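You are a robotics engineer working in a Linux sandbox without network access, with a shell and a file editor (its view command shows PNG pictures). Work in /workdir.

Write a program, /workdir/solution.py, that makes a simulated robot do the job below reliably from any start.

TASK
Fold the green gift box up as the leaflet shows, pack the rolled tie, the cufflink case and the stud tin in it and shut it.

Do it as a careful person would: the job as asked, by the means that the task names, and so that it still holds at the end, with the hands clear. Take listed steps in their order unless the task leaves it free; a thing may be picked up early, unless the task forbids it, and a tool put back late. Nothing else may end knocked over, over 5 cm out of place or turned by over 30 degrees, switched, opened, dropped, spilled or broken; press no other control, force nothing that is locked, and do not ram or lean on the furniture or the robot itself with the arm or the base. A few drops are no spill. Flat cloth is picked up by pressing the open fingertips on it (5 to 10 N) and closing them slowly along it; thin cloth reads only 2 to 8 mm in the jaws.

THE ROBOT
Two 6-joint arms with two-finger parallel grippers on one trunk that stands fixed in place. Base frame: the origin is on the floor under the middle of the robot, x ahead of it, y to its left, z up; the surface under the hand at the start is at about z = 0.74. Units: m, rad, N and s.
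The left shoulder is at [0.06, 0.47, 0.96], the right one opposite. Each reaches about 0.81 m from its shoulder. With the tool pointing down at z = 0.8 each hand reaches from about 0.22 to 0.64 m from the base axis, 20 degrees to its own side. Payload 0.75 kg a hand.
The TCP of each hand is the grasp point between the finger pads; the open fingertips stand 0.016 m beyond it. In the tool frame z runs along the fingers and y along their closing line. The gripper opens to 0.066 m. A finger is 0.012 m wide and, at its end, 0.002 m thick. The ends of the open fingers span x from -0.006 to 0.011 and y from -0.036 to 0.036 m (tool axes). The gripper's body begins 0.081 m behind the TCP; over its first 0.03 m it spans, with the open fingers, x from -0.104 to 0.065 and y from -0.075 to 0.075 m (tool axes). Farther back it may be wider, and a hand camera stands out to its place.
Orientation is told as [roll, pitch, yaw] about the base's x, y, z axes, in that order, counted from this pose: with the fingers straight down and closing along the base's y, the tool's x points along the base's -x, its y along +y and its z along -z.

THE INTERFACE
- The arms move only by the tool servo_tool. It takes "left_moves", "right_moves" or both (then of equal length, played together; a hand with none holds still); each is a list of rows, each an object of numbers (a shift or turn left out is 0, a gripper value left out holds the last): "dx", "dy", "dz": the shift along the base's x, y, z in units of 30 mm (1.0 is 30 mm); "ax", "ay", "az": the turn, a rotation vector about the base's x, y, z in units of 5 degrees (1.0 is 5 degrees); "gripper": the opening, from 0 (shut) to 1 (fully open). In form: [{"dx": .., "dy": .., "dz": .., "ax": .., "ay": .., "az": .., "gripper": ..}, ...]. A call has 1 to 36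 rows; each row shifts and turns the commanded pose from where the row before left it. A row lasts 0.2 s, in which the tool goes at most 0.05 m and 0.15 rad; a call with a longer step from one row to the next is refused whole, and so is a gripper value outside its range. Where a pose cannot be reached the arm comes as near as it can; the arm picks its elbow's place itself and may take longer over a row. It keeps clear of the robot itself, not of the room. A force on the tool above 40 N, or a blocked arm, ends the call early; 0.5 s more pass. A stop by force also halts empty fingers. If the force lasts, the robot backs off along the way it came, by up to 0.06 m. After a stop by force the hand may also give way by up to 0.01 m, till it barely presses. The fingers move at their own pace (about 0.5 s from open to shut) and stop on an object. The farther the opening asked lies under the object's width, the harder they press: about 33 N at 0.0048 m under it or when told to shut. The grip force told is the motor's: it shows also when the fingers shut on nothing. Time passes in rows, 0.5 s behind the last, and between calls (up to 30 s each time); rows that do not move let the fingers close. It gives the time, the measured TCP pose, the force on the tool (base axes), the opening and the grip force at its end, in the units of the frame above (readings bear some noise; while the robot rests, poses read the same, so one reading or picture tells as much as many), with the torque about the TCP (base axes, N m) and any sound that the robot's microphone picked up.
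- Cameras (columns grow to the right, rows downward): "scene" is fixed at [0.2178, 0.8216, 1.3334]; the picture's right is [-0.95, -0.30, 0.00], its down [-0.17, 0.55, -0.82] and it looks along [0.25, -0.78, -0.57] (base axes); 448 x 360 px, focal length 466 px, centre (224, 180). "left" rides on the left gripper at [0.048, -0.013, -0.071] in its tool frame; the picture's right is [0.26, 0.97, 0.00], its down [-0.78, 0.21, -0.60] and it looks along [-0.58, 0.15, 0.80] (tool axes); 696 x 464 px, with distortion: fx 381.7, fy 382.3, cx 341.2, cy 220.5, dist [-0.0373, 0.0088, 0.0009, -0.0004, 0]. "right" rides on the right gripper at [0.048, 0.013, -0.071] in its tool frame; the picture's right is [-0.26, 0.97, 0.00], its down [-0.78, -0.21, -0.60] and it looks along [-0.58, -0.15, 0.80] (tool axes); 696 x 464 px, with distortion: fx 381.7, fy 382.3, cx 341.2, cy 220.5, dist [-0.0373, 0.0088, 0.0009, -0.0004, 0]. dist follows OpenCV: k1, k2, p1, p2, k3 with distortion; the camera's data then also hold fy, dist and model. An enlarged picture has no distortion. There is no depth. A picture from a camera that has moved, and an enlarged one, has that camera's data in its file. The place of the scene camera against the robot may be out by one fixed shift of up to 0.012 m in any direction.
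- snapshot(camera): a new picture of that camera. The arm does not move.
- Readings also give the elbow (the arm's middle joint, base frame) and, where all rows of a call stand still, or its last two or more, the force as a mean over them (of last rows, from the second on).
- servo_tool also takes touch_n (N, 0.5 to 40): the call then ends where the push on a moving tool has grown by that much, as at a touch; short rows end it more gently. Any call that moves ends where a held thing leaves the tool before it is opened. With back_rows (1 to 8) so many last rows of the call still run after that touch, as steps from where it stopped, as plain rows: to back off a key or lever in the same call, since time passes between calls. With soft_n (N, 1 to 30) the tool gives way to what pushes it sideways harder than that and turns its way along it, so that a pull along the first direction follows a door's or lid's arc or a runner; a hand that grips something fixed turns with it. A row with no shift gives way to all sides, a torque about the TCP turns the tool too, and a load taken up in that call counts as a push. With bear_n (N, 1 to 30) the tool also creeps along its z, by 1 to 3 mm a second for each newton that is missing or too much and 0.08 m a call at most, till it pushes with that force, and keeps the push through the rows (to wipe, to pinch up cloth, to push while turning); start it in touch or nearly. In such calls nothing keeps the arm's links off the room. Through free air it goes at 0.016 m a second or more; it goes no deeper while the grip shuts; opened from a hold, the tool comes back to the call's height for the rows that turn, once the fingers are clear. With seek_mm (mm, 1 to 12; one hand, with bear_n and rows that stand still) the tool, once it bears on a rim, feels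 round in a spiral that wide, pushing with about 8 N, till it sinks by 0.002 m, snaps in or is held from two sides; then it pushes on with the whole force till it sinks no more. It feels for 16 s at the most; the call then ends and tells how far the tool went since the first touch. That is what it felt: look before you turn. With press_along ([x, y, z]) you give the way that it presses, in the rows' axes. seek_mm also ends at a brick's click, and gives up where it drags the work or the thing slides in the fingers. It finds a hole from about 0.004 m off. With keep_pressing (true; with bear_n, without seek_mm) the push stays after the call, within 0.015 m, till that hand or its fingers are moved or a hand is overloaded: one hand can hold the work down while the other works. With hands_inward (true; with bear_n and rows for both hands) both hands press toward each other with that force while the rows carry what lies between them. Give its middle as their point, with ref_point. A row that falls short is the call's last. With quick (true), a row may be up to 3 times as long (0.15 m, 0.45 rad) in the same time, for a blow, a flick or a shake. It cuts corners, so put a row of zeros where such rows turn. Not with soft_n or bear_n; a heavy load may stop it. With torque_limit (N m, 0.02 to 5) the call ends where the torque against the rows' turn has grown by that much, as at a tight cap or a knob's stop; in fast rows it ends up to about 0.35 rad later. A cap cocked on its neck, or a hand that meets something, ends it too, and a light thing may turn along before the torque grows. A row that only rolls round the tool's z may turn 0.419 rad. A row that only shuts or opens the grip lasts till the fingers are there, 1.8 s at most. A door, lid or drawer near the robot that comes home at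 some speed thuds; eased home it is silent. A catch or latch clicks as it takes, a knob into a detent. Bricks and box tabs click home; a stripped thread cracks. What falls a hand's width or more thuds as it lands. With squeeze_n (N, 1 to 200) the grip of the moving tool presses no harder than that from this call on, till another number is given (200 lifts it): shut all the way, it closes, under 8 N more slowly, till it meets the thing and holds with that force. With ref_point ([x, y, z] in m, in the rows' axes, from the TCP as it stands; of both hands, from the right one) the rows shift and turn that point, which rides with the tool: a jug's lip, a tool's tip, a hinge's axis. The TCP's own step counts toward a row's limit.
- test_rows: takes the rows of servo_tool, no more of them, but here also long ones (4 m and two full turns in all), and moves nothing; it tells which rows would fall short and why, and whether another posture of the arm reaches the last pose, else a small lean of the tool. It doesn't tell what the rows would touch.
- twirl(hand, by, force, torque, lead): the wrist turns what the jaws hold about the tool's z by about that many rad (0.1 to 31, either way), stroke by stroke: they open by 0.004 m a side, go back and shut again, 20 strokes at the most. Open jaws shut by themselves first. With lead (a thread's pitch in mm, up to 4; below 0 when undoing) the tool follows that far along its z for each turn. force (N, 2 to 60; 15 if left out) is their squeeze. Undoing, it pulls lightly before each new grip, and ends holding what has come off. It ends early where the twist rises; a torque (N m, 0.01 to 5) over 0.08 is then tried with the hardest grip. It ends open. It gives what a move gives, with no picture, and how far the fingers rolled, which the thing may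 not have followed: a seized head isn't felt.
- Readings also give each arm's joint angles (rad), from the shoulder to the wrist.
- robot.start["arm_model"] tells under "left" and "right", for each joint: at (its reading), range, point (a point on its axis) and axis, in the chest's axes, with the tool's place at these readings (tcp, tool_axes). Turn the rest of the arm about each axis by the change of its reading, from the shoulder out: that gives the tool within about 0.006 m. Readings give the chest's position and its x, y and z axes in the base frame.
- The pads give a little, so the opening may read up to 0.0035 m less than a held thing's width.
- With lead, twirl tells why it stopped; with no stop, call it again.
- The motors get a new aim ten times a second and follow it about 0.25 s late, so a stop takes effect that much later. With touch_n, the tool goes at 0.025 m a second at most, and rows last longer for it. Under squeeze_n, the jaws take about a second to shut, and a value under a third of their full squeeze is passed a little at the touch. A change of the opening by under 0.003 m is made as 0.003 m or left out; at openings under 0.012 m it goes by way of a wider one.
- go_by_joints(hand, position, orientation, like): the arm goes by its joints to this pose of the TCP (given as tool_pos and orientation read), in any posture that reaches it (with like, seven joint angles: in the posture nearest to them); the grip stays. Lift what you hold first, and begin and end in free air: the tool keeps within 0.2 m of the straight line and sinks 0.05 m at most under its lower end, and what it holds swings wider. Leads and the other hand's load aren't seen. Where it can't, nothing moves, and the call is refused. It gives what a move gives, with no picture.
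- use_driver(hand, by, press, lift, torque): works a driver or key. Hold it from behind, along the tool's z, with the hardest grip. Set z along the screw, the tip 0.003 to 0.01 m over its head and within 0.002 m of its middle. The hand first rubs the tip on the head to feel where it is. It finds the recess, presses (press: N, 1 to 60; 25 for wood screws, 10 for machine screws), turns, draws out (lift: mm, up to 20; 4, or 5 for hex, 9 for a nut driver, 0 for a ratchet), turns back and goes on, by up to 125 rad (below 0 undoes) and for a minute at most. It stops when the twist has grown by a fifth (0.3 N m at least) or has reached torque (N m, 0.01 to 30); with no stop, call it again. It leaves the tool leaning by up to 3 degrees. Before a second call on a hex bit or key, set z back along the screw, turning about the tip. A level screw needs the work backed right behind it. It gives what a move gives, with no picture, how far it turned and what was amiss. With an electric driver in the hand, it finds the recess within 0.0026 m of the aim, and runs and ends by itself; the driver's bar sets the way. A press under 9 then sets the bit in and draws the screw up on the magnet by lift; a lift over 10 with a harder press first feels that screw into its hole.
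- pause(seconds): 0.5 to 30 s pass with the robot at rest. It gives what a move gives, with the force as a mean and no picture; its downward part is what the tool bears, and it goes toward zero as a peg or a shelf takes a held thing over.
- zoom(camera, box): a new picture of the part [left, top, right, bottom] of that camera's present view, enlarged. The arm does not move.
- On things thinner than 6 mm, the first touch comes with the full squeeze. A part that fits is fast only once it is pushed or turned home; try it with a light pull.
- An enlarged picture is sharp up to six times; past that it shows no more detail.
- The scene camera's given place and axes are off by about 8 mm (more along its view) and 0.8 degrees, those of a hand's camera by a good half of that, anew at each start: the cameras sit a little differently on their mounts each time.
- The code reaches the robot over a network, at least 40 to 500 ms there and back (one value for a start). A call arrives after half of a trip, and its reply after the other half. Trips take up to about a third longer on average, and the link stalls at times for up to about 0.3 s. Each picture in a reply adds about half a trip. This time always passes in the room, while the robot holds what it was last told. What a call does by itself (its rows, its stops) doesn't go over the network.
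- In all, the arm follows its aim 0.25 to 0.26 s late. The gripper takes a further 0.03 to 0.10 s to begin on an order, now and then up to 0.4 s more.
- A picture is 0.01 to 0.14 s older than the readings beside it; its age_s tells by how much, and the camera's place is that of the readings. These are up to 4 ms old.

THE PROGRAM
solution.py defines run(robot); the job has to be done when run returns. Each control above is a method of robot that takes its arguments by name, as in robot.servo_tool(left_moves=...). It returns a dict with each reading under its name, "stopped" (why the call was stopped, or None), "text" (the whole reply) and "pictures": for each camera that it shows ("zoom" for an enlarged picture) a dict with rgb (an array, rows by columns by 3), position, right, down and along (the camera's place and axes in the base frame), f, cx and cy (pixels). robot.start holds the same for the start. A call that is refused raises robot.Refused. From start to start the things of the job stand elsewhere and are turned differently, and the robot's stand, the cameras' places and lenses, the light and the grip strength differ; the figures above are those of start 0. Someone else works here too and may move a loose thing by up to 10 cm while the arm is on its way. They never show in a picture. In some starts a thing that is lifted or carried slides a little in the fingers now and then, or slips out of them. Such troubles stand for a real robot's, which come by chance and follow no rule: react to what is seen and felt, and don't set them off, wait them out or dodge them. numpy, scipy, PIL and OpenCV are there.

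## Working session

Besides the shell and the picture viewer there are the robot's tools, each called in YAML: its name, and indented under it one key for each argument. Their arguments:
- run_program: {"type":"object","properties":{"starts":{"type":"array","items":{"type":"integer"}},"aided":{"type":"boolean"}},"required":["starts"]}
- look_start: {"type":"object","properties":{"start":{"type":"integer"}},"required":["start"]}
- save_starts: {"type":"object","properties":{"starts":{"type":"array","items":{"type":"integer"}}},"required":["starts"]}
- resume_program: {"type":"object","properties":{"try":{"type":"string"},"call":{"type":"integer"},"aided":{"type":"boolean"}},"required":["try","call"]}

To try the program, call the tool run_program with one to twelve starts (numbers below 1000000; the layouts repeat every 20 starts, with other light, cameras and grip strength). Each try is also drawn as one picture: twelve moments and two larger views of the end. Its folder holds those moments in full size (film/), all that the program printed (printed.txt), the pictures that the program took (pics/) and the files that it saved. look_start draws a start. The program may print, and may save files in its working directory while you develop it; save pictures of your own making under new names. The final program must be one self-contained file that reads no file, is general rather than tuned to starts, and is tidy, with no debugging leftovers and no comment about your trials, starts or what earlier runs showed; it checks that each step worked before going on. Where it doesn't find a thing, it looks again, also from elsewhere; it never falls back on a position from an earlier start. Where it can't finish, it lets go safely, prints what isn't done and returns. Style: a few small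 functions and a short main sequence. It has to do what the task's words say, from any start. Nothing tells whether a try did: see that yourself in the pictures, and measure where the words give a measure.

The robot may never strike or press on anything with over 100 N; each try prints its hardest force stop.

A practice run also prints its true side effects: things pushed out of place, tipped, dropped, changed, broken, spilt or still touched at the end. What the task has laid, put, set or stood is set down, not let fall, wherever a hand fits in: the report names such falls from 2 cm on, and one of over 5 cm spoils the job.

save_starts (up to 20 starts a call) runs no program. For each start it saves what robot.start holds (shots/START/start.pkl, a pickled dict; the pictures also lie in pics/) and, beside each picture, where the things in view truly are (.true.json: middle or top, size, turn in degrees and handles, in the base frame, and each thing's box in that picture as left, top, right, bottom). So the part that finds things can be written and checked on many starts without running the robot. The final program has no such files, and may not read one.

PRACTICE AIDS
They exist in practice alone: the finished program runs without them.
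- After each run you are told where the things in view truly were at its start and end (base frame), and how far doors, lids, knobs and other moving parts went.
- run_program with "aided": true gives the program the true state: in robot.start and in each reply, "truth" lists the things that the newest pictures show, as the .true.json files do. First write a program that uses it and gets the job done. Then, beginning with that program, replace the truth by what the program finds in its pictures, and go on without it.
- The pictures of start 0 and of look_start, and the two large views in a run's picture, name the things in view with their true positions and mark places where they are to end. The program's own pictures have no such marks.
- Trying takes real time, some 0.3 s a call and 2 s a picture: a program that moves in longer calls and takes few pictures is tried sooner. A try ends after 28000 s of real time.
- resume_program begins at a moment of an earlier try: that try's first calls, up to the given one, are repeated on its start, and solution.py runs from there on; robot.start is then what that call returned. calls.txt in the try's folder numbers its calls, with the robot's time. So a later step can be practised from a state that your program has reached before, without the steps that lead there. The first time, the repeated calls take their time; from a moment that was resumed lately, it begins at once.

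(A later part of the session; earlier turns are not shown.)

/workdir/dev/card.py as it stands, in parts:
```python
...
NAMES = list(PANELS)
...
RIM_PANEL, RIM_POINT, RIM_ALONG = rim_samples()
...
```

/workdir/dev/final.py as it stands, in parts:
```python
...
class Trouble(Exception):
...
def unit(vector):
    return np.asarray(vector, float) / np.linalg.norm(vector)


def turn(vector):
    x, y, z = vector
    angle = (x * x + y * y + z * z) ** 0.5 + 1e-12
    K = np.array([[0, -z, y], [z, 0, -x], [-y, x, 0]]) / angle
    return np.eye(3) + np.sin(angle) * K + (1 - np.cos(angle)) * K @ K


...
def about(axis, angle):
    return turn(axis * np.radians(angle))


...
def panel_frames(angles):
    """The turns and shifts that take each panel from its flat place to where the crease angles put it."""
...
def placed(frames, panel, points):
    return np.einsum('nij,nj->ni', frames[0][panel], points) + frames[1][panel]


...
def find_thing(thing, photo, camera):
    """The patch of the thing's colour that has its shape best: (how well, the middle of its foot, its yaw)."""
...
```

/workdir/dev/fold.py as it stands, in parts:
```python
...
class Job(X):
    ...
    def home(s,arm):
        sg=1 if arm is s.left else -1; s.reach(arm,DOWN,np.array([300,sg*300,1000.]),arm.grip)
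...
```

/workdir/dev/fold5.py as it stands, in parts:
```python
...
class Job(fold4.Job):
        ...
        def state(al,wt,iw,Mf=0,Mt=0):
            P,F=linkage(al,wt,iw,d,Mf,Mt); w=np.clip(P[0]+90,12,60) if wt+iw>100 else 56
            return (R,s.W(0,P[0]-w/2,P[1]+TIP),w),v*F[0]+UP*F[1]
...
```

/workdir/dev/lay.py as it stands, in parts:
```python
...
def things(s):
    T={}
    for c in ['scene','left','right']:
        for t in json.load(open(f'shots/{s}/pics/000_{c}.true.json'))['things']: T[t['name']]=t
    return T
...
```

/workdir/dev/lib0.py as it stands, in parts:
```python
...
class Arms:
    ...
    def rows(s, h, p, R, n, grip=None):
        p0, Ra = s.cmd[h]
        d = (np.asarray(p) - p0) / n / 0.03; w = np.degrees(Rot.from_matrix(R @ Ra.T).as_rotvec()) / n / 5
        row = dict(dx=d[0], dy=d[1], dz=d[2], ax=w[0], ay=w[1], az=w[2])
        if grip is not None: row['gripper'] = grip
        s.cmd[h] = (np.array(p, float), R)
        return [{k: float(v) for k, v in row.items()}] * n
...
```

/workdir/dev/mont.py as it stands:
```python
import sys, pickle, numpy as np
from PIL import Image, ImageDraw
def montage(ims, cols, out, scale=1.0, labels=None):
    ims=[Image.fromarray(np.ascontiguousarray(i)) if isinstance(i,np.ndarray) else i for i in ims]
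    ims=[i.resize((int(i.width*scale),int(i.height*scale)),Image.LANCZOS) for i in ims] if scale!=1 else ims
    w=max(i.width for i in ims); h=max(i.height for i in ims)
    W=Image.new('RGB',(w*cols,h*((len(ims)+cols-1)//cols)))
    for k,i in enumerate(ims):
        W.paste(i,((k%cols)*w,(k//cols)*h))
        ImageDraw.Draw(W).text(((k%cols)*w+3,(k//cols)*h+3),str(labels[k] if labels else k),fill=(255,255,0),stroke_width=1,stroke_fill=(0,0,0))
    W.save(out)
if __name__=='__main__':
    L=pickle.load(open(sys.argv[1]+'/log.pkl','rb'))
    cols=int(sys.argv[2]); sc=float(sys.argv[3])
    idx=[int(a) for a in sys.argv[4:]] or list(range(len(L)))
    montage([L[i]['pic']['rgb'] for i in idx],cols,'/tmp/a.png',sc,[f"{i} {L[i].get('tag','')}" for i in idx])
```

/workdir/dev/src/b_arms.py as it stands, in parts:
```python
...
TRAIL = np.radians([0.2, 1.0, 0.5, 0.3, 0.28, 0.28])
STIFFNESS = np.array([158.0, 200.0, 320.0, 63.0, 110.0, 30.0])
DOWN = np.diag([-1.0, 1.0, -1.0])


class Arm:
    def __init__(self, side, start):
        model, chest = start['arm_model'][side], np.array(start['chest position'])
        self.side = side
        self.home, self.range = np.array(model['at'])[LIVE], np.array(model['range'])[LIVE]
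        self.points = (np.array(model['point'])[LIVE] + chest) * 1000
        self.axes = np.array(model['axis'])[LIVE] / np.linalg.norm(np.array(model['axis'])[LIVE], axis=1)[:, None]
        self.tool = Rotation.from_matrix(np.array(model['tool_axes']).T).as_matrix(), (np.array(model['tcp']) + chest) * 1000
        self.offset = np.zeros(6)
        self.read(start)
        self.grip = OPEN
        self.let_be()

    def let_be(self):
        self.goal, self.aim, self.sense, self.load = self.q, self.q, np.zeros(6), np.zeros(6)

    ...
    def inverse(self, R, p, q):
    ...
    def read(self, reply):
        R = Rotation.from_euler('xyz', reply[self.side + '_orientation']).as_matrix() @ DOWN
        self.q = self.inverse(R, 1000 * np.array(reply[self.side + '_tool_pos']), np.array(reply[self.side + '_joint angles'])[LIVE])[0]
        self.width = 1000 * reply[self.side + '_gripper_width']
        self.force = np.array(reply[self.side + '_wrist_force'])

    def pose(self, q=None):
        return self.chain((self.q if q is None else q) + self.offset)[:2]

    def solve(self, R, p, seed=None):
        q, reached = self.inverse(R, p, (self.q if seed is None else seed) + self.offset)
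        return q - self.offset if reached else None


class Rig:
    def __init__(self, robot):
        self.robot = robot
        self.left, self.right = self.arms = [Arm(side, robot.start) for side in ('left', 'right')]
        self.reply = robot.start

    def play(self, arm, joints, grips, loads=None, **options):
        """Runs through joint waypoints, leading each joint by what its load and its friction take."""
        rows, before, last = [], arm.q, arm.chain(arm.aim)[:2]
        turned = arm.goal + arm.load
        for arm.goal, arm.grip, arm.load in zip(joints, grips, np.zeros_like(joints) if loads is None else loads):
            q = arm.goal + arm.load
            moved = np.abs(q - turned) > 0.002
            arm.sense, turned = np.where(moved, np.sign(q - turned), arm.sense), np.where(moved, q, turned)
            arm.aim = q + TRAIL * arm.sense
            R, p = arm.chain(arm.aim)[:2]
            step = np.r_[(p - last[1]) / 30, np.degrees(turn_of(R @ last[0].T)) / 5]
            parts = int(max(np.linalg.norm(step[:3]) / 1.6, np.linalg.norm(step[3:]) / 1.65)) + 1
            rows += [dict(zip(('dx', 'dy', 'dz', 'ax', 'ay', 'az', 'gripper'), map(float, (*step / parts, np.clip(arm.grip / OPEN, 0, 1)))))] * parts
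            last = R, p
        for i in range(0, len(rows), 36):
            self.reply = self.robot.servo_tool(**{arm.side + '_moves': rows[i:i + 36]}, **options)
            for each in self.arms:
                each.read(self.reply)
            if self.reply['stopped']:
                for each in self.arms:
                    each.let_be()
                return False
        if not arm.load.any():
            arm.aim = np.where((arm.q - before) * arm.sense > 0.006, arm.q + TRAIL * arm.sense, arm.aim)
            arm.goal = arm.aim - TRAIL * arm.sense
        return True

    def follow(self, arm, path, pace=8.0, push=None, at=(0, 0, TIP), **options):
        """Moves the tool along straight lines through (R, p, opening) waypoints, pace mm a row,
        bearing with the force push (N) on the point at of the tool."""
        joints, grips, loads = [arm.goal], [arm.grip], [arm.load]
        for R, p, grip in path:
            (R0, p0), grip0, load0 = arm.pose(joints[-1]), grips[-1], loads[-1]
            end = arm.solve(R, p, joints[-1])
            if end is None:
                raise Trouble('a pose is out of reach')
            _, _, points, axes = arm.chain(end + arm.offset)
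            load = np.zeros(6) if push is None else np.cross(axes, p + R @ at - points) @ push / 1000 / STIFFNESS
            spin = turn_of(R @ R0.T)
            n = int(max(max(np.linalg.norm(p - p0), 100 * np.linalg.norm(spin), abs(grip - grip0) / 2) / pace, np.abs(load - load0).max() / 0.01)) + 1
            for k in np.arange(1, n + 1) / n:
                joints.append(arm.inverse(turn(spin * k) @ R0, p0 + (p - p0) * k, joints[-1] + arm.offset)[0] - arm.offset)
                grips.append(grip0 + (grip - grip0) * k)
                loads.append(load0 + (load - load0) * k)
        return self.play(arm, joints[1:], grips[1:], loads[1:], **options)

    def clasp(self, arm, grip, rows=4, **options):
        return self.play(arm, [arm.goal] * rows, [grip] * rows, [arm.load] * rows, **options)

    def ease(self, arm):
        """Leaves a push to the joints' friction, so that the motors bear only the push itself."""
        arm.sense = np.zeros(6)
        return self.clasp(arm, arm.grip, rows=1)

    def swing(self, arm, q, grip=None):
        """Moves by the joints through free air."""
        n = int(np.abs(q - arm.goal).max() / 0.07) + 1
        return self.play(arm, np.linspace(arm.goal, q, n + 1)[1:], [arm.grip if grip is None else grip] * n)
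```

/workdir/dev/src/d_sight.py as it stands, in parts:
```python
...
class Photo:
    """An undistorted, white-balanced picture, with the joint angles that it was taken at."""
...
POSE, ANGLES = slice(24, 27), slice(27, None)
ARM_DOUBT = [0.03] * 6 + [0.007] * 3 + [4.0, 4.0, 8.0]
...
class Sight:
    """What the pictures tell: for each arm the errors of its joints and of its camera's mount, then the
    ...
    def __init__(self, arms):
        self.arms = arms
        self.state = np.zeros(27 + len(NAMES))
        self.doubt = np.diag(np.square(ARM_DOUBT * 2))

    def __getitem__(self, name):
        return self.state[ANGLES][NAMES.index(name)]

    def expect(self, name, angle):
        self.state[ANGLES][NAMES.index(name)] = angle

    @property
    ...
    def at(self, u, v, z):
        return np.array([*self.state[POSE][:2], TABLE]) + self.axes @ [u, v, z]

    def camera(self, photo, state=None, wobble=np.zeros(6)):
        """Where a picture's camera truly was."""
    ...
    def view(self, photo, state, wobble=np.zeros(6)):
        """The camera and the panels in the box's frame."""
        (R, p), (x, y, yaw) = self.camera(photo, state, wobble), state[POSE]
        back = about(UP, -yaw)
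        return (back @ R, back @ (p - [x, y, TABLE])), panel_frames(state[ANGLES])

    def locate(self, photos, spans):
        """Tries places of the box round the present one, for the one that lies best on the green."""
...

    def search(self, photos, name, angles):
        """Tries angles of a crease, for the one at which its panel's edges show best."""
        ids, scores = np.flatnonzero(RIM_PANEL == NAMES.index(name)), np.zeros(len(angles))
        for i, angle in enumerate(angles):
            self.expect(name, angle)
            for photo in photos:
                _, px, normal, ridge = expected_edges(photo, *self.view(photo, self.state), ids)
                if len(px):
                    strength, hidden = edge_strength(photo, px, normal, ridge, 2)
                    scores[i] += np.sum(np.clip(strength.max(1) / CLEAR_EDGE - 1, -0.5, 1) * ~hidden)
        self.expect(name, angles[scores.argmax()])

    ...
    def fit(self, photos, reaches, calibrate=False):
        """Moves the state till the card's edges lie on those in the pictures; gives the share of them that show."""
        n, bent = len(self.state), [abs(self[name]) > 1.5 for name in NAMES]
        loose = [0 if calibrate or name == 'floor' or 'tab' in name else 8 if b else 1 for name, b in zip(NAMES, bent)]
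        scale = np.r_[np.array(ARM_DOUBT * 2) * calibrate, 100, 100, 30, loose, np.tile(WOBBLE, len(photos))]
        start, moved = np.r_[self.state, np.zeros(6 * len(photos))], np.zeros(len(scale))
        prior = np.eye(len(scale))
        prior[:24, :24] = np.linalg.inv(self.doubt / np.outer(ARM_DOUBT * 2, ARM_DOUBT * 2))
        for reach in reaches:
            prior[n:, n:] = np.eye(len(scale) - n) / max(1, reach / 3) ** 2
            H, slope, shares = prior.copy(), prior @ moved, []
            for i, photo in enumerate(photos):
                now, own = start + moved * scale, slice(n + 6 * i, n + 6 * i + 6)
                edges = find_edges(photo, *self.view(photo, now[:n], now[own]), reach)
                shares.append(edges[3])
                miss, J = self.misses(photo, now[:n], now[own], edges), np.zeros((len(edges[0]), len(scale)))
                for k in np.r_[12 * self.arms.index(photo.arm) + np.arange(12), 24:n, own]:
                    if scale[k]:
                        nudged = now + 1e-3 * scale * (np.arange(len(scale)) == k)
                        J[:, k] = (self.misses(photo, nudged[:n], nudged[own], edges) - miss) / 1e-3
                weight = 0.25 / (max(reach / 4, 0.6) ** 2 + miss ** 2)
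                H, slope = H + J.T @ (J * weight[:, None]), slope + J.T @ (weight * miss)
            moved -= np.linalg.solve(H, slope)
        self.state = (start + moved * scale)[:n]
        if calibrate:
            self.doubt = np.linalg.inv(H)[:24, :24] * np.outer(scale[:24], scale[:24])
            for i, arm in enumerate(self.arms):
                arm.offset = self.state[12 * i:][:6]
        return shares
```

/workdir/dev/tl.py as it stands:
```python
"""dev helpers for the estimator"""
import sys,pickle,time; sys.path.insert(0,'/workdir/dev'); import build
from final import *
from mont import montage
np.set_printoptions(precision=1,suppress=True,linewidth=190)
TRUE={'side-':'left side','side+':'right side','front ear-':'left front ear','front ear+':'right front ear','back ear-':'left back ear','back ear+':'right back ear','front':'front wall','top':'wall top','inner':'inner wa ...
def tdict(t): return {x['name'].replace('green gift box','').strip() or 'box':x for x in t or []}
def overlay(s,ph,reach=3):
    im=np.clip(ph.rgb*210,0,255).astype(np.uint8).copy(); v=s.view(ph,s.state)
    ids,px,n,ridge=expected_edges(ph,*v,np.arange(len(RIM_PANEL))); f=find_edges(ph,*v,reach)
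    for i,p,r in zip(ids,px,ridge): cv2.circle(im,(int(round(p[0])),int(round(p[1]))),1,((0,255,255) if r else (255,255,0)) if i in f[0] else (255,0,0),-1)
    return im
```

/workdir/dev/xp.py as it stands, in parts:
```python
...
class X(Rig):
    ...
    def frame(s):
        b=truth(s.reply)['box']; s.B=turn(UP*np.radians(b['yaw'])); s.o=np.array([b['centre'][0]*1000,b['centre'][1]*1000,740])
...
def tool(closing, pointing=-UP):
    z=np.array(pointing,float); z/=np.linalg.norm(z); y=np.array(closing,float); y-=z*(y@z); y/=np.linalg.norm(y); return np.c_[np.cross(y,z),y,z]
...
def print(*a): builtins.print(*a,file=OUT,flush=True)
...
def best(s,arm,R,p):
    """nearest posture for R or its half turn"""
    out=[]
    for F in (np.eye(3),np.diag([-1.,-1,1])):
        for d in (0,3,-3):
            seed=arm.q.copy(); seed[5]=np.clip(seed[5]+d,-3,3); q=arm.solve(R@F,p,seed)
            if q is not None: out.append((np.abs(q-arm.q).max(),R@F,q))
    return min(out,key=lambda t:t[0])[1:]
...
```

```bash
cd /workdir; cat dev/t3.py dev/t4.py; cat runs/064_start18/out.txt | cut -c1-120; ls runs/064_start18 runs/064_start18/pics | head -40; grep -h flip runs/04[1-3]*/out.txt; python3 - <<'E'
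import sys,pickle; sys.path.insert(0,'dev')
from mont import montage
import cv2
L=pickle.load(open('runs/064_start18/log.pkl','rb'))
montage([cv2.resize(l['pic']['rgb'],None,fx=.55,fy=.55) for l in L],3,'/tmp/a.png'); print([l['tag'] for l in L])
E
```

```text
from tl import *
import json
ims=[];lab=[]; sizes={}
for s in range(40):
    S=pickle.load(open(f'shots/{s}/start.pkl','rb'))
    for c in ('right','left'):
        ph=None
        for t in json.load(open(f'shots/{s}/pics/000_{c}.true.json'))['things']:
            if t['name'] in ('rolled tie','cufflink case','stud tin'):
                sizes.setdefault(t['name'],set()).add(tuple(t['size']))
                if c=='right' and 'box' in t:
                    ph=ph or Photo(S['pictures'][c]); b=[v for k,v in t.items() if isinstance(v,list) and len(v)==4][0]; x,y=int((b[0]+b[2])/2),int((b[1]+b[3])/2)
                    im=np.clip(ph.rgb*210,0,255).astype(np.uint8); im=cv2.copyMakeBorder(im,50,50,50,50,0)[y:y+100,x:x+100]
                    if im.shape==(100,100,3): ims.append(im); lab.append(s)
print(sizes); print(t); montage(ims,14,'/tmp/a.png',1.2,lab)
from tl import *
import json
P=np.load('dev/true_poses.npy')
for s in range(40):
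    S=pickle.load(open(f'shots/{s}/start.pkl','rb')); arms=[Arm(a,S) for a in ('left','right')]; sg=Sight(arms)
    T={}
    for c in ('scene','right','left'): T.update(tdict(json.load(open(f'shots/{s}/pics/000_{c}.true.json'))['things']))
    ph=[Photo(S['pictures'][c]) for c in ('scene','right','left')]; out=[]
    for th in THINGS:
        sc,foot,yaw=find_thing(th,ph[1],ph[1].given)
        out.append('%.2f'%sc+(' %s %s'%((foot[:2]-1000*np.array(T[th.name]['centre'][:2])).round(),round((yaw-T[th.name]['yaw']+90)%180-90) if th is CASE else '') if sc>0.5 and th.name in T else ''))
    res=[]
    for sub in ():
        sg.state[POSE]=400,100,0; sg.locate(sub,(200,260,60)); res.append((sg.state[POSE]-[P[s%20][0]*1000,P[s%20][1]*1000,np.degrees(P[s%20][2])]).round())
    print(s,*res,' | '.join(out))
left -70 15 400 [ 268.2  170.8 1021.5] box [0.352, -0.005, 0.742] -1.0 tilt 0 LS=68.4 LFe=78.1 LBe=67.6 RBe=75.9
left -70 0 300 [314.9  49.8 965.7] box [0.352, -0.005, 0.742] -1.0 tilt 0 LS=68.4 RS=81.3 LFe=78.1 RFe=76.8 LBe=67.6 RBe
left -45 20 300 [248.2  76.  931.4] box [0.352, -0.005, 0.742] -1.0 tilt 0 LS=68.4 RS=81.3 LFe=78.1 RFe=76.8 LBe=67.6 RB
left -90 25 300 [335.9 140.1 919.3] box [0.352, -0.005, 0.742] -1.0 tilt 0 LS=68.4 RS=81.3 LFe=78.1 RFe=76.8 LBe=67.6 RB
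left 0 5 330 [256.6 -24.  985.9] box [0.352, -0.005, 0.742] -1.0 tilt 0 LS=68.4 RS=81.3 LFe=78.1 RFe=76.8 LBe=67.6 RBe=7
left -70 0 400 [ 295.3  211.5 1058. ] box [0.352, -0.005, 0.742] -1.0 tilt 0 LFe=78.1 RFe=76.8 LBe=67.6 RBe=75.9
right 70 15 400 [ 268.2 -140.8 1021.5] box [0.352, -0.005, 0.742] -1.0 tilt 0 LS=68.4 LFe=78.1 RFe=76.8 LBe=67.6
right 70 0 300 [314.9 -59.8 965.7] box [0.352, -0.005, 0.742] -1.0 tilt 0 LS=68.4 RS=81.3 LFe=78.1 RFe=76.8 LBe=67.6 RBe
right 45 20 300 [248.2 -86.  931.4] box [0.352, -0.005, 0.742] -1.0 tilt 0 LS=68.4 RS=81.3 LFe=78.1 RFe=76.8 LBe=67.6
right 90 25 300 [ 335.9 -150.1  919.3] box [0.352, -0.005, 0.742] -1.0 tilt 0 LS=68.4 RS=81.3 LFe=78.1 RFe=76.8 LBe=67.6
right 0 5 330 [256.6  14.  985.9] box [0.352, -0.005, 0.742] -1.0 tilt 0 LS=68.4 RS=81.3 LFe=78.1 RFe=76.8 LBe=67.6 RBe=
right 70 0 400 [ 293.   -91.6 1058. ] box [0.352, -0.005, 0.742] -1.0 tilt 0 LS=68.4 LFe=78.1 RFe=76.8 LBe=67.6
runs/064_start18:
calls.txt
film
film.png
log.pkl
out.txt
pics
printed.txt
solution.py
trace.pkl

runs/064_start18/pics:
371_left.json
371_left.png
373_left.json
373_left.png
375_left.json
375_left.png
377_left.json
377_left.png
379_left.json
379_left.png
382_left.json
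382_left.png
385_right.json
385_right.png
387_right.json
387_right.png
389_right.json
389_right.png
391_right.json
391_right.png
393_right.json
393_right.png
395_right.json
395_right.png
flip 1 2.7228597470415474 99
flip -1 99 2.1276252050540627
flip 1 2.5255334765203847 99
flip -1 99 1.9530921682654958
flip 1 2.701713510840037 99
flip -1 99 2.1121376194886037
['left -70 15 400', 'left -70 0 300', 'left -45 20 300', 'left -90 25 300', 'left 0 5 330', 'left -70 0 400', 'right 70 15 400', 'right 70 0 300', 'right 45 20 300', 'right 90 25 300', 'right 0 5 330', 'right 70 0 400']
```

View /tmp/a.png

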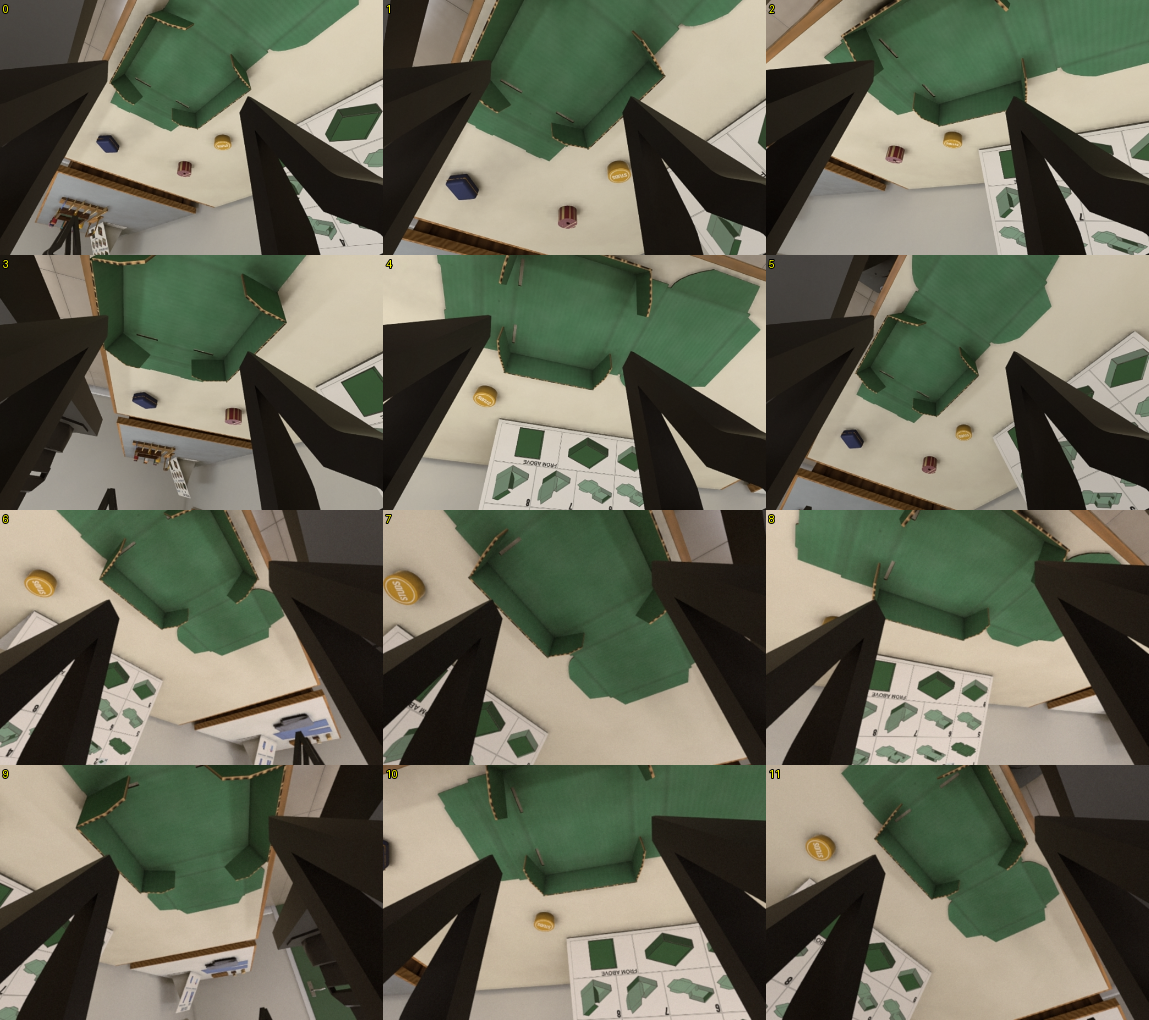

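```bash
cd /workdir; python3 - <<'E'
import re
s=open('dev/src/b_arms.py').read()
s=s.replace('''DOWN = np.diag([-1.0, 1.0, -1.0])

''','''DOWN = np.diag([-1.0, 1.0, -1.0])


def hand(closing, way=Y, lean=0):
    """The tool's axes with the fingers pointing down and closing along a level line, then leant toward way."""
    return about(np.cross(UP, way), lean) @ np.c_[np.cross(UP, closing), closing, -UP]


def tips(R, point, opening, finger=0):
    """The waypoint that puts one fingertip (finger -1 or 1), or the middle between the two, at a point."""
    return R, point - R @ [0, finger * opening / 2, TIP], opening

''')
s=s.replace("        self.side = side\n","        self.side, self.sign = side, 1 if side == 'left' else -1\n")
s=s.replace('''    def solve(self, R, p, seed=None):
        q, reached = self.inverse(R, p, (self.q if seed is None else seed) + self.offset)
        return q - self.offset if reached else None
''','''    def solve(self, R, p, seed):
        q, reached = self.inverse(R, p, seed + self.offset)
        return q - self.offset if reached else None

    def posture(self, R, p):
        """Joint angles for a pose, whichever way round the wrist has to roll; None where it is out of reach."""
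        for roll in (0, 2.5, -2.5):
            q = self.solve(R, p, np.r_[self.home[:5], roll])
            if q is not None:
                return q

    def inward(self, p):
        return unit((self.points[1] - p) * [1, 1, 0])

    def near(self, R, p):
        """The point, drawn toward the shoulder as far as the arm needs."""
        for back in range(0, 250, 10):
            if self.posture(R, p + self.inward(p) * back) is not None:
                return p + self.inward(p) * (back + 10 * (back > 0))
        raise Trouble('a pose is out of reach')
''')
s=s.replace("        self.force = np.array(reply[self.side + '_wrist_force'])\n","")
s=s.replace("        self.reply = robot.start\n","        self.clicks = 0\n")
s=s.replace('''            self.reply = self.robot.servo_tool(**{arm.side + '_moves': rows[i:i + 36]}, **options)
            for each in self.arms:
                each.read(self.reply)
            if self.reply['stopped']:
                for each in self.arms:
                    each.let_be()
                return False
''','''            reply = self.robot.servo_tool(**{arm.side + '_moves': rows[i:i + 36]}, **options)
            self.clicks += reply['text'].count('click')
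            for each in self.arms:
                each.read(reply)
                if reply['stopped']:
                    each.let_be()
            if reply['stopped']:
                raise Trouble(reply['stopped'])
''')
s=s.replace('''            arm.goal = arm.aim - TRAIL * arm.sense
        return True
''','''            arm.goal = arm.aim - TRAIL * arm.sense
''')
s=s.replace('''pace=8.0, push=None, at=(0, 0, TIP), **options):
        """Moves the tool along straight lines through (R, p, opening) waypoints, pace mm a row,
        bearing with the force push (N) on the point at of the tool."""''','''pace=8, push=np.zeros(3), finger=0, **options):
        """Moves the tool along straight lines through (R, p, opening) waypoints, pace mm a row,
        bearing with the force push (N) on the fingertips."""''')
s=s.replace("load = np.zeros(6) if push is None else np.cross(axes, p + R @ at - points) @ push / 1000 / STIFFNESS","load = np.cross(axes, p + R @ [0, finger * OPEN / 2, TIP] - points) @ push / 1000 / STIFFNESS")
s=s.replace("return self.play(","self.play(").replace("return self.clasp(","self.clasp(")
s=s[:s.index('    def swing(')]+'''    def swing(self, arm, R, p, grip):
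        """Moves by the joints through free air, to a pose or as near to it as the arm reaches."""
        q = arm.posture(R, arm.near(R, p))
        n = int(np.abs(q - arm.goal).max() / 0.07) + 1
        self.play(arm, np.linspace(arm.goal, q, n + 1)[1:], [grip] * n)
'''
open('dev/src/b_arms.py','w').write(s)

s=open('dev/src/d_sight.py').read()
s=s.replace('''        self.doubt = np.diag(np.square(ARM_DOUBT * 2))
''','''        self.doubt = np.diag(np.square(ARM_DOUBT * 2))
        self.fixed = {'floor', 'tab-', 'tab+'}
''')
s=s.replace('''    def expect(self, name, angle):
        self.state[ANGLES][NAMES.index(name)] = angle
''','''    def __setitem__(self, name, angle):
        self.state[ANGLES][NAMES.index(name)] = angle
''')
s=s.replace("self.expect(name, angle)","self[name] = angle").replace("self.expect(name, angles[scores.argmax()])","self[name] = angles[scores.argmax()]")
s=s.replace('''    def search(self, photos, name, angles):
        """Tries angles of a crease, for the one at which its panel's edges show best."""
        ids, scores = np.flatnonzero(RIM_PANEL == NAMES.index(name)), np.zeros(len(angles))
''','''    def search(self, photos, name):
        """Tries angles of a crease, for the one at which its panel's edges show best."""
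        angles = np.arange(-51 if 'ear' in name else 0, 125, 3)
        ids, scores = np.flatnonzero(RIM_PANEL == NAMES.index('inner' if name == 'top' else name)), np.zeros(len(angles))
''')
s=s.replace("name == 'floor' or 'tab' in name else","name in self.fixed else")
open('dev/src/d_sight.py','w').write(s)
E
cat > dev/src/f_job.py <<'E'
# ---------------------------------------------------------------- moving about and looking

CAMERA = np.array([48, -13, -71])
SIGHTLINE = unit([-0.385, 0.1, 0.95])
CALIBRATION_VIEWS = [(240, 300, 1080, -10), (300, 60, 1080, 40), (440, 70, 1040, -110),
                     (420, 230, 1100, -140), (370, 300, 1000, -90), (270, 170, 1130, -60)]


class Job(Rig):
    def __init__(self, robot):
        super().__init__(robot)
        self.box = Sight(self.arms)
        self.places = {}

    def other(self, arm):
        return self.left if arm is self.right else self.right

    def in_base(self, waypoint):
        return self.box.axes @ waypoint[0], self.box.at(*waypoint[1]), waypoint[2]

    def work(self, arm, *path, push=np.zeros(3), **options):
        """As follow, with the waypoints and the push in the box's frame."""
        self.follow(arm, [self.in_base(waypoint) for waypoint in path], push=self.box.axes @ push, **options)

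    def headroom(self):
        return TABLE + max(130, 60 + placed(panel_frames(self.box.state[ANGLES]), RIM_PANEL, RIM_POINT)[:, 2].max())

    def rise(self, arm):
        """Takes any push off, then lifts the hand clear of the box."""
        R, p = arm.pose()
        if arm.load.any():
            self.follow(arm, [(R, p, arm.grip)], pace=3)
        if p[2] < self.headroom() - 15:
            heights = min(p[2] + 45, self.headroom()), self.headroom()
            self.follow(arm, [(R, arm.near(R, np.r_[p[:2], z]), arm.grip) for z in heights], pace=14)

    def reach(self, arm, R, p, grip):
        """Comes to a pose from above."""
        self.rise(arm)
        self.swing(arm, R, np.r_[p[:2], max(self.headroom(), p[2])], grip)
        self.follow(arm, [(R, p, grip)], pace=15)

    def approach(self, arm, waypoint):
        self.reach(arm, *self.in_base(waypoint))

    def stand_aside(self, arm):
        self.rise(arm)
        self.swing(arm, DOWN, np.array([300, 400 * arm.sign, 1020]), arm.grip)

    def aim(self, arm, place, spin, target=None):
        """Takes the hand's camera to a place, with the hand upright or turned so as to have a target in free view."""
        mirror = np.array([1, arm.sign, 1])
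        R = about(UP, spin) @ DOWN
        if target is not None:
            now, wanted = R @ (SIGHTLINE * mirror), unit(target - place)
            R = turn(unit(np.cross(now, wanted)) * np.arccos(now @ wanted)) @ R
        self.rise(arm)
        self.swing(arm, R, place - R @ (CAMERA * mirror), OPEN)

    def photo(self, arm):
        reply = self.robot.snapshot(camera=arm.side)
        arm.read(reply)
        return Photo(reply['pictures'][arm.side], arm)

    def watch(self):
        """Takes both hands away, one to either end of the box, and a picture from each."""
        x, y, _ = self.box.at(0, 0, 0)
        for arm in sorted(self.arms, key=lambda arm: arm.load.any()):
            self.rise(arm)
        for arm, side in ((self.left, np.clip(y, 0, 140) + 260), (self.right, np.clip(y, -80, 55) - 165)):
            self.aim(arm, np.array([np.clip(x, 320, 400) - 88, side, 1130]), -70 * arm.sign)
        return [self.photo(arm) for arm in self.arms]

    def look(self, expected={}):
        """Measures where the box is and how its creases stand; expected gives likely angles of those just worked."""
        photos, box = self.watch(), self.box
        for name, angle in expected.items():
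            box[name] = angle
        before, guesses = box.state, []
        for spans in ((0, 0, 0), (120, 120, 24)):
            box.state = before.copy()
            box.locate(photos, spans)
            box.fit(photos, (16, 10, 6))
            for name in expected:
                box.search(photos, name)
            guesses.append((np.mean(box.fit(photos, (8, 5, 3, 3))), box.state))
            if guesses[-1][0] > 0.75:
                break
        share, box.state = max(guesses, key=lambda guess: guess[0])
        return share

    def calibrate(self):
        """Measures the errors of the arms and of their cameras on the flat blank, seen from many sides."""
        box, pictures = self.box, self.robot.start['pictures']
        photos = [Photo(pictures[arm.side], arm) for arm in self.arms]
        box.state[POSE] = 400, 100, 0
        box.locate(photos + [Photo(pictures['scene'])], (200, 260, 60))
        for _ in range(3):
            for arm in self.arms:
                self.stand_aside(self.other(arm))
                shift = (box.at(0, 50, 0)[1] - 50) / 2
                for x, y, z, spin in CALIBRATION_VIEWS:
                    self.aim(arm, np.array([x, y * arm.sign + shift, z]), spin * arm.sign, box.at(0, 50 + 50 * arm.sign, 0))
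                    photos.append(self.photo(arm))
            before = box.state, box.doubt
            if min(box.fit(photos, (50, 40, 25, 15, 8, 4, 3, 3), calibrate=True)[-12:]) > 0.5:
                return photos
            (box.state, box.doubt), photos = before, []
            box.locate(self.watch(), (200, 260, 60))
        raise Trouble('the flat box was not found')

    def back_off(self):
        """After a move that went wrong: lets go of the card and lifts the hands."""
        for arm in self.arms:
            if arm.grip < arm.width - 2:
                self.clasp(arm, min(OPEN, arm.width + 16))
        for arm in self.arms:
            self.rise(arm)

    def persist(self, what, done, attempt, tries=5):
        """Repeats an attempt, which ends with a look, till the pictures show it done."""
        for _ in range(tries):
            if done():
                return
            try:
                attempt()
            except (Trouble, self.robot.Refused) as trouble:
                print(f'{what}: {trouble}')
                self.back_off()
                self.look({name: self.box[name] for name in NAMES if name not in self.box.fixed})
        if not done():
            raise Trouble(f'could not {what}')
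E
cat > dev/src/g_things.py <<'E'
# ---------------------------------------------------------------- handling the things

SURVEY = [(330, -250), (540, -240), (330, -30), (540, -20), (400, 200)]
PARKING = [np.array([x, -290, TABLE]) for x in range(290, 561, 15)]


def note_things(job, photos, least=0.68):
    """Notes where the things show in the pictures; gives those that do."""
    seen = []
    for thing in THINGS:
        fit, foot, yaw = max((find_thing(thing, photo, job.box.camera(photo)) for photo in photos), key=lambda found: found[0])
        if fit > least:
            job.places[thing.name] = foot, yaw
            seen.append(thing)
    return seen


def peer(job, x, y):
    """A picture of a spot of the table from close above."""
    arm, target = job.right, np.array([x, y, TABLE])
    way = -arm.inward(target)
    back = max(90, np.linalg.norm((target - arm.points[1])[:2]) - 500)
    job.aim(arm, target - way * back + UP * 280, np.degrees(np.arctan2(way[1], way[0])), target)
    return job.photo(arm)


def spot(job, thing):
    """Where a thing is, seen from close above: first where it last was, then all over the table."""
    job.stand_aside(job.left)
    last = [job.places[thing.name][0][:2]] if thing.name in job.places else []
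    for target in last + SURVEY:
        for _ in range(3):
            if thing not in note_things(job, [peer(job, *target)]):
                break
            aimed, target = target, job.places[thing.name][0][:2]
            if np.linalg.norm(target - aimed) < 35:
                return job.places[thing.name]
    raise Trouble(f'the {thing.name} was not found')


def room(job, thing, point):
    """How far a point is from the things other than this one."""
    return min([np.linalg.norm((point - job.places[other.name][0])[:2]) - np.hypot(*other.outline[0])
                for other in THINGS if other is not thing and other.name in job.places] + [999])


def grasps(job, thing, leaning):
    """The hand's axes for taking a thing, the most upright and least crowded first."""
    arm, (foot, yaw) = job.right, job.places[thing.name]
    inward, found = arm.inward(foot), []
    turns = [(yaw + 90 + askew + flip, askew) for askew in (0, -12, 12, -24, 24) for flip in (0, 180)]
    for heading, askew in turns if thing is CASE else [(heading, 0) for heading in range(0, 360, 15)]:
        closing = about(UP, heading) @ X
        behind = np.cross(UP, closing)
        crowded = max(0, 22 - min(room(job, thing, foot + closing * 40 * side) for side in (-1, 1)))
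        for lean, tilt in [(lean, tilt) for lean in (0, 15, 25, 35) for tilt in (0, 10)] if leaning else [(0, 0)]:
            R = about(behind, -tilt * np.sign(closing @ inward)) @ hand(closing, behind, lean)
            found.append((abs(askew) / 20 + lean / 25 + tilt / 4 + crowded / 3 - behind @ inward / 4, R, behind @ inward))
    for _, R, facing in sorted(found, key=lambda grasp: grasp[0]):
        if facing > -0.3 and arm.posture(*tips(R, foot + UP * 8 - inward * 15, 0)[:2]) is not None:
            yield R


def move_thing(job, thing, goal, closing, leaning, height):
    """Picks a thing up, carries it low, at height for the last part, and sets it down, the jaws closing along a line."""
    arm, foot = job.right, job.places[thing.name][0]
    R = next(grasps(job, thing, leaning), None)
    if R is None:
        raise Trouble(f'the {thing.name} is out of reach')
    spin = np.degrees(np.arctan2(np.cross(R[:, 1], closing)[2], R[:, 1] @ closing))
    spin -= 360 * round((spin + 180 * np.sign(spin) * 0 - 0) / 360)
    hold = lambda point, z, share=0, grip=0: tips(about(UP, spin * share) @ R, point + UP * (z + 7), grip)
    nearer = foot + arm.inward(foot) * 25
    job.reach(arm, R, hold(foot, 0)[1] - R[:, 2] * 50, OPEN)
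    job.follow(arm, [hold(foot, 0, grip=OPEN)], pace=6)
    job.clasp(arm, 0, squeeze_n=12)
    if abs(arm.width - thing.width) > 9:
        raise Trouble(f'the jaws missed the {thing.name}')
    before = goal + unit(foot - goal) * min(190, np.linalg.norm(foot - goal) / 2) if height > 45 else (nearer + goal) / 2
    try:
        job.follow(arm, [hold(foot, 12), hold(nearer, 42), hold(before, 42, 0.5), hold(before, height, 0.7), hold(goal, height, 1)], pace=12)
    except Trouble:
        if arm.width > 15:
            job.follow(arm, [hold(nearer, height), hold(foot, 0)])
        raise
    job.follow(arm, [hold(goal, 0, 1)], pace=6, push=-UP * 2)
    job.clasp(arm, min(OPEN, thing.width + 12))
    job.places[thing.name] = goal, 0
    job.rise(arm)


def is_parked(job, thing):
    x, y, _ = foot = job.places[thing.name][0]
    return (y < -262 or x > 565) and np.linalg.norm((foot - job.right.points[1])[:2]) < 560


def park(job, thing):
    """Sets a thing down out of the folding's way, where the upright hand can fetch it."""
    goal = max(PARKING, key=lambda place: min(room(job, thing, place), 75) - abs(place[0] - 300) / 100)
    move_thing(job, thing, goal, Y, True, 42)
    spot(job, thing)


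def clear_the_table(job):
    for thing in TIE, TIN, CASE:
        spot(job, thing)
        job.persist(f'set the {thing.name} aside', lambda: is_parked(job, thing), lambda: park(job, thing))
E
python3 - <<'E'
import sys; sys.path.insert(0,'/workdir/dev')
import os; os.chdir('/workdir')
from lay import things
import numpy as np
for s in range(20):
    T=things(s); T2=things(s+20); c=T['cufflink case']; p=np.array(c['centre'][:2])*1000; d=p-[60,-470]; az=np.degrees(np.arctan2(d[1],d[0]))
    print(s,p,round(np.hypot(*d)),'yaw',c['yaw'],T2['cufflink case']['yaw'],'rel',round((c['yaw']-az+90)%180-90),c['size'])
E
```

```text
0 [ 592. -120.] 637 yaw 106.0 106.0 rel 73 [0.062, 0.044, 0.026]
1 [ 366. -155.] 439 yaw -95.0 -95.0 rel 39 [0.062, 0.044, 0.026]
2 [419. -40.] 560 yaw 25.0 25.0 rel -25 [0.062, 0.044, 0.026]
3 [ 326. -167.] 403 yaw 67.0 67.0 rel 18 [0.062, 0.044, 0.026]
4 [ 602. -234.] 591 yaw 42.0 42.0 rel 18 [0.062, 0.044, 0.026]
5 [ 324. -125.] 434 yaw 33.0 33.0 rel -20 [0.062, 0.044, 0.026]
6 [ 642. -108.] 685 yaw 80.0 80.0 rel 48 [0.062, 0.044, 0.026]
7 [ 369. -104.] 479 yaw -70.0 -70.0 rel 60 [0.062, 0.044, 0.026]
8 [ 282. -244.] 317 yaw 85.0 85.0 rel 39 [0.062, 0.044, 0.026]
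9 [596. -91.] 656 yaw -97.0 -97.0 rel 48 [0.062, 0.044, 0.026]
10 [ 298. -247.] 326 yaw -149.0 -149.0 rel -12 [0.062, 0.044, 0.026]
11 [ 336. -206.] 382 yaw -22.0 -22.0 rel -66 [0.062, 0.044, 0.026]
12 [521.  31.] 681 yaw -154.0 -154.0 rel -21 [0.062, 0.044, 0.026]
13 [ 533. -142.] 576 yaw -122.0 -122.0 rel 23 [0.062, 0.044, 0.026]
14 [321. -90.] 461 yaw -158.0 -158.0 rel -34 [0.062, 0.044, 0.026]
15 [ 443. -204.] 466 yaw 88.0 88.0 rel 53 [0.062, 0.044, 0.026]
16 [ 594. -264.] 572 yaw 153.0 153.0 rel -48 [0.062, 0.044, 0.026]
17 [ 634. -302.] 598 yaw -48.0 -48.0 rel -64 [0.062, 0.044, 0.026]
18 [ 317. -360.] 280 yaw 135.0 135.0 rel -68 [0.062, 0.044, 0.026]
19 [ 411. -302.] 389 yaw 158.0 158.0 rel -48 [0.062, 0.044, 0.026]
```

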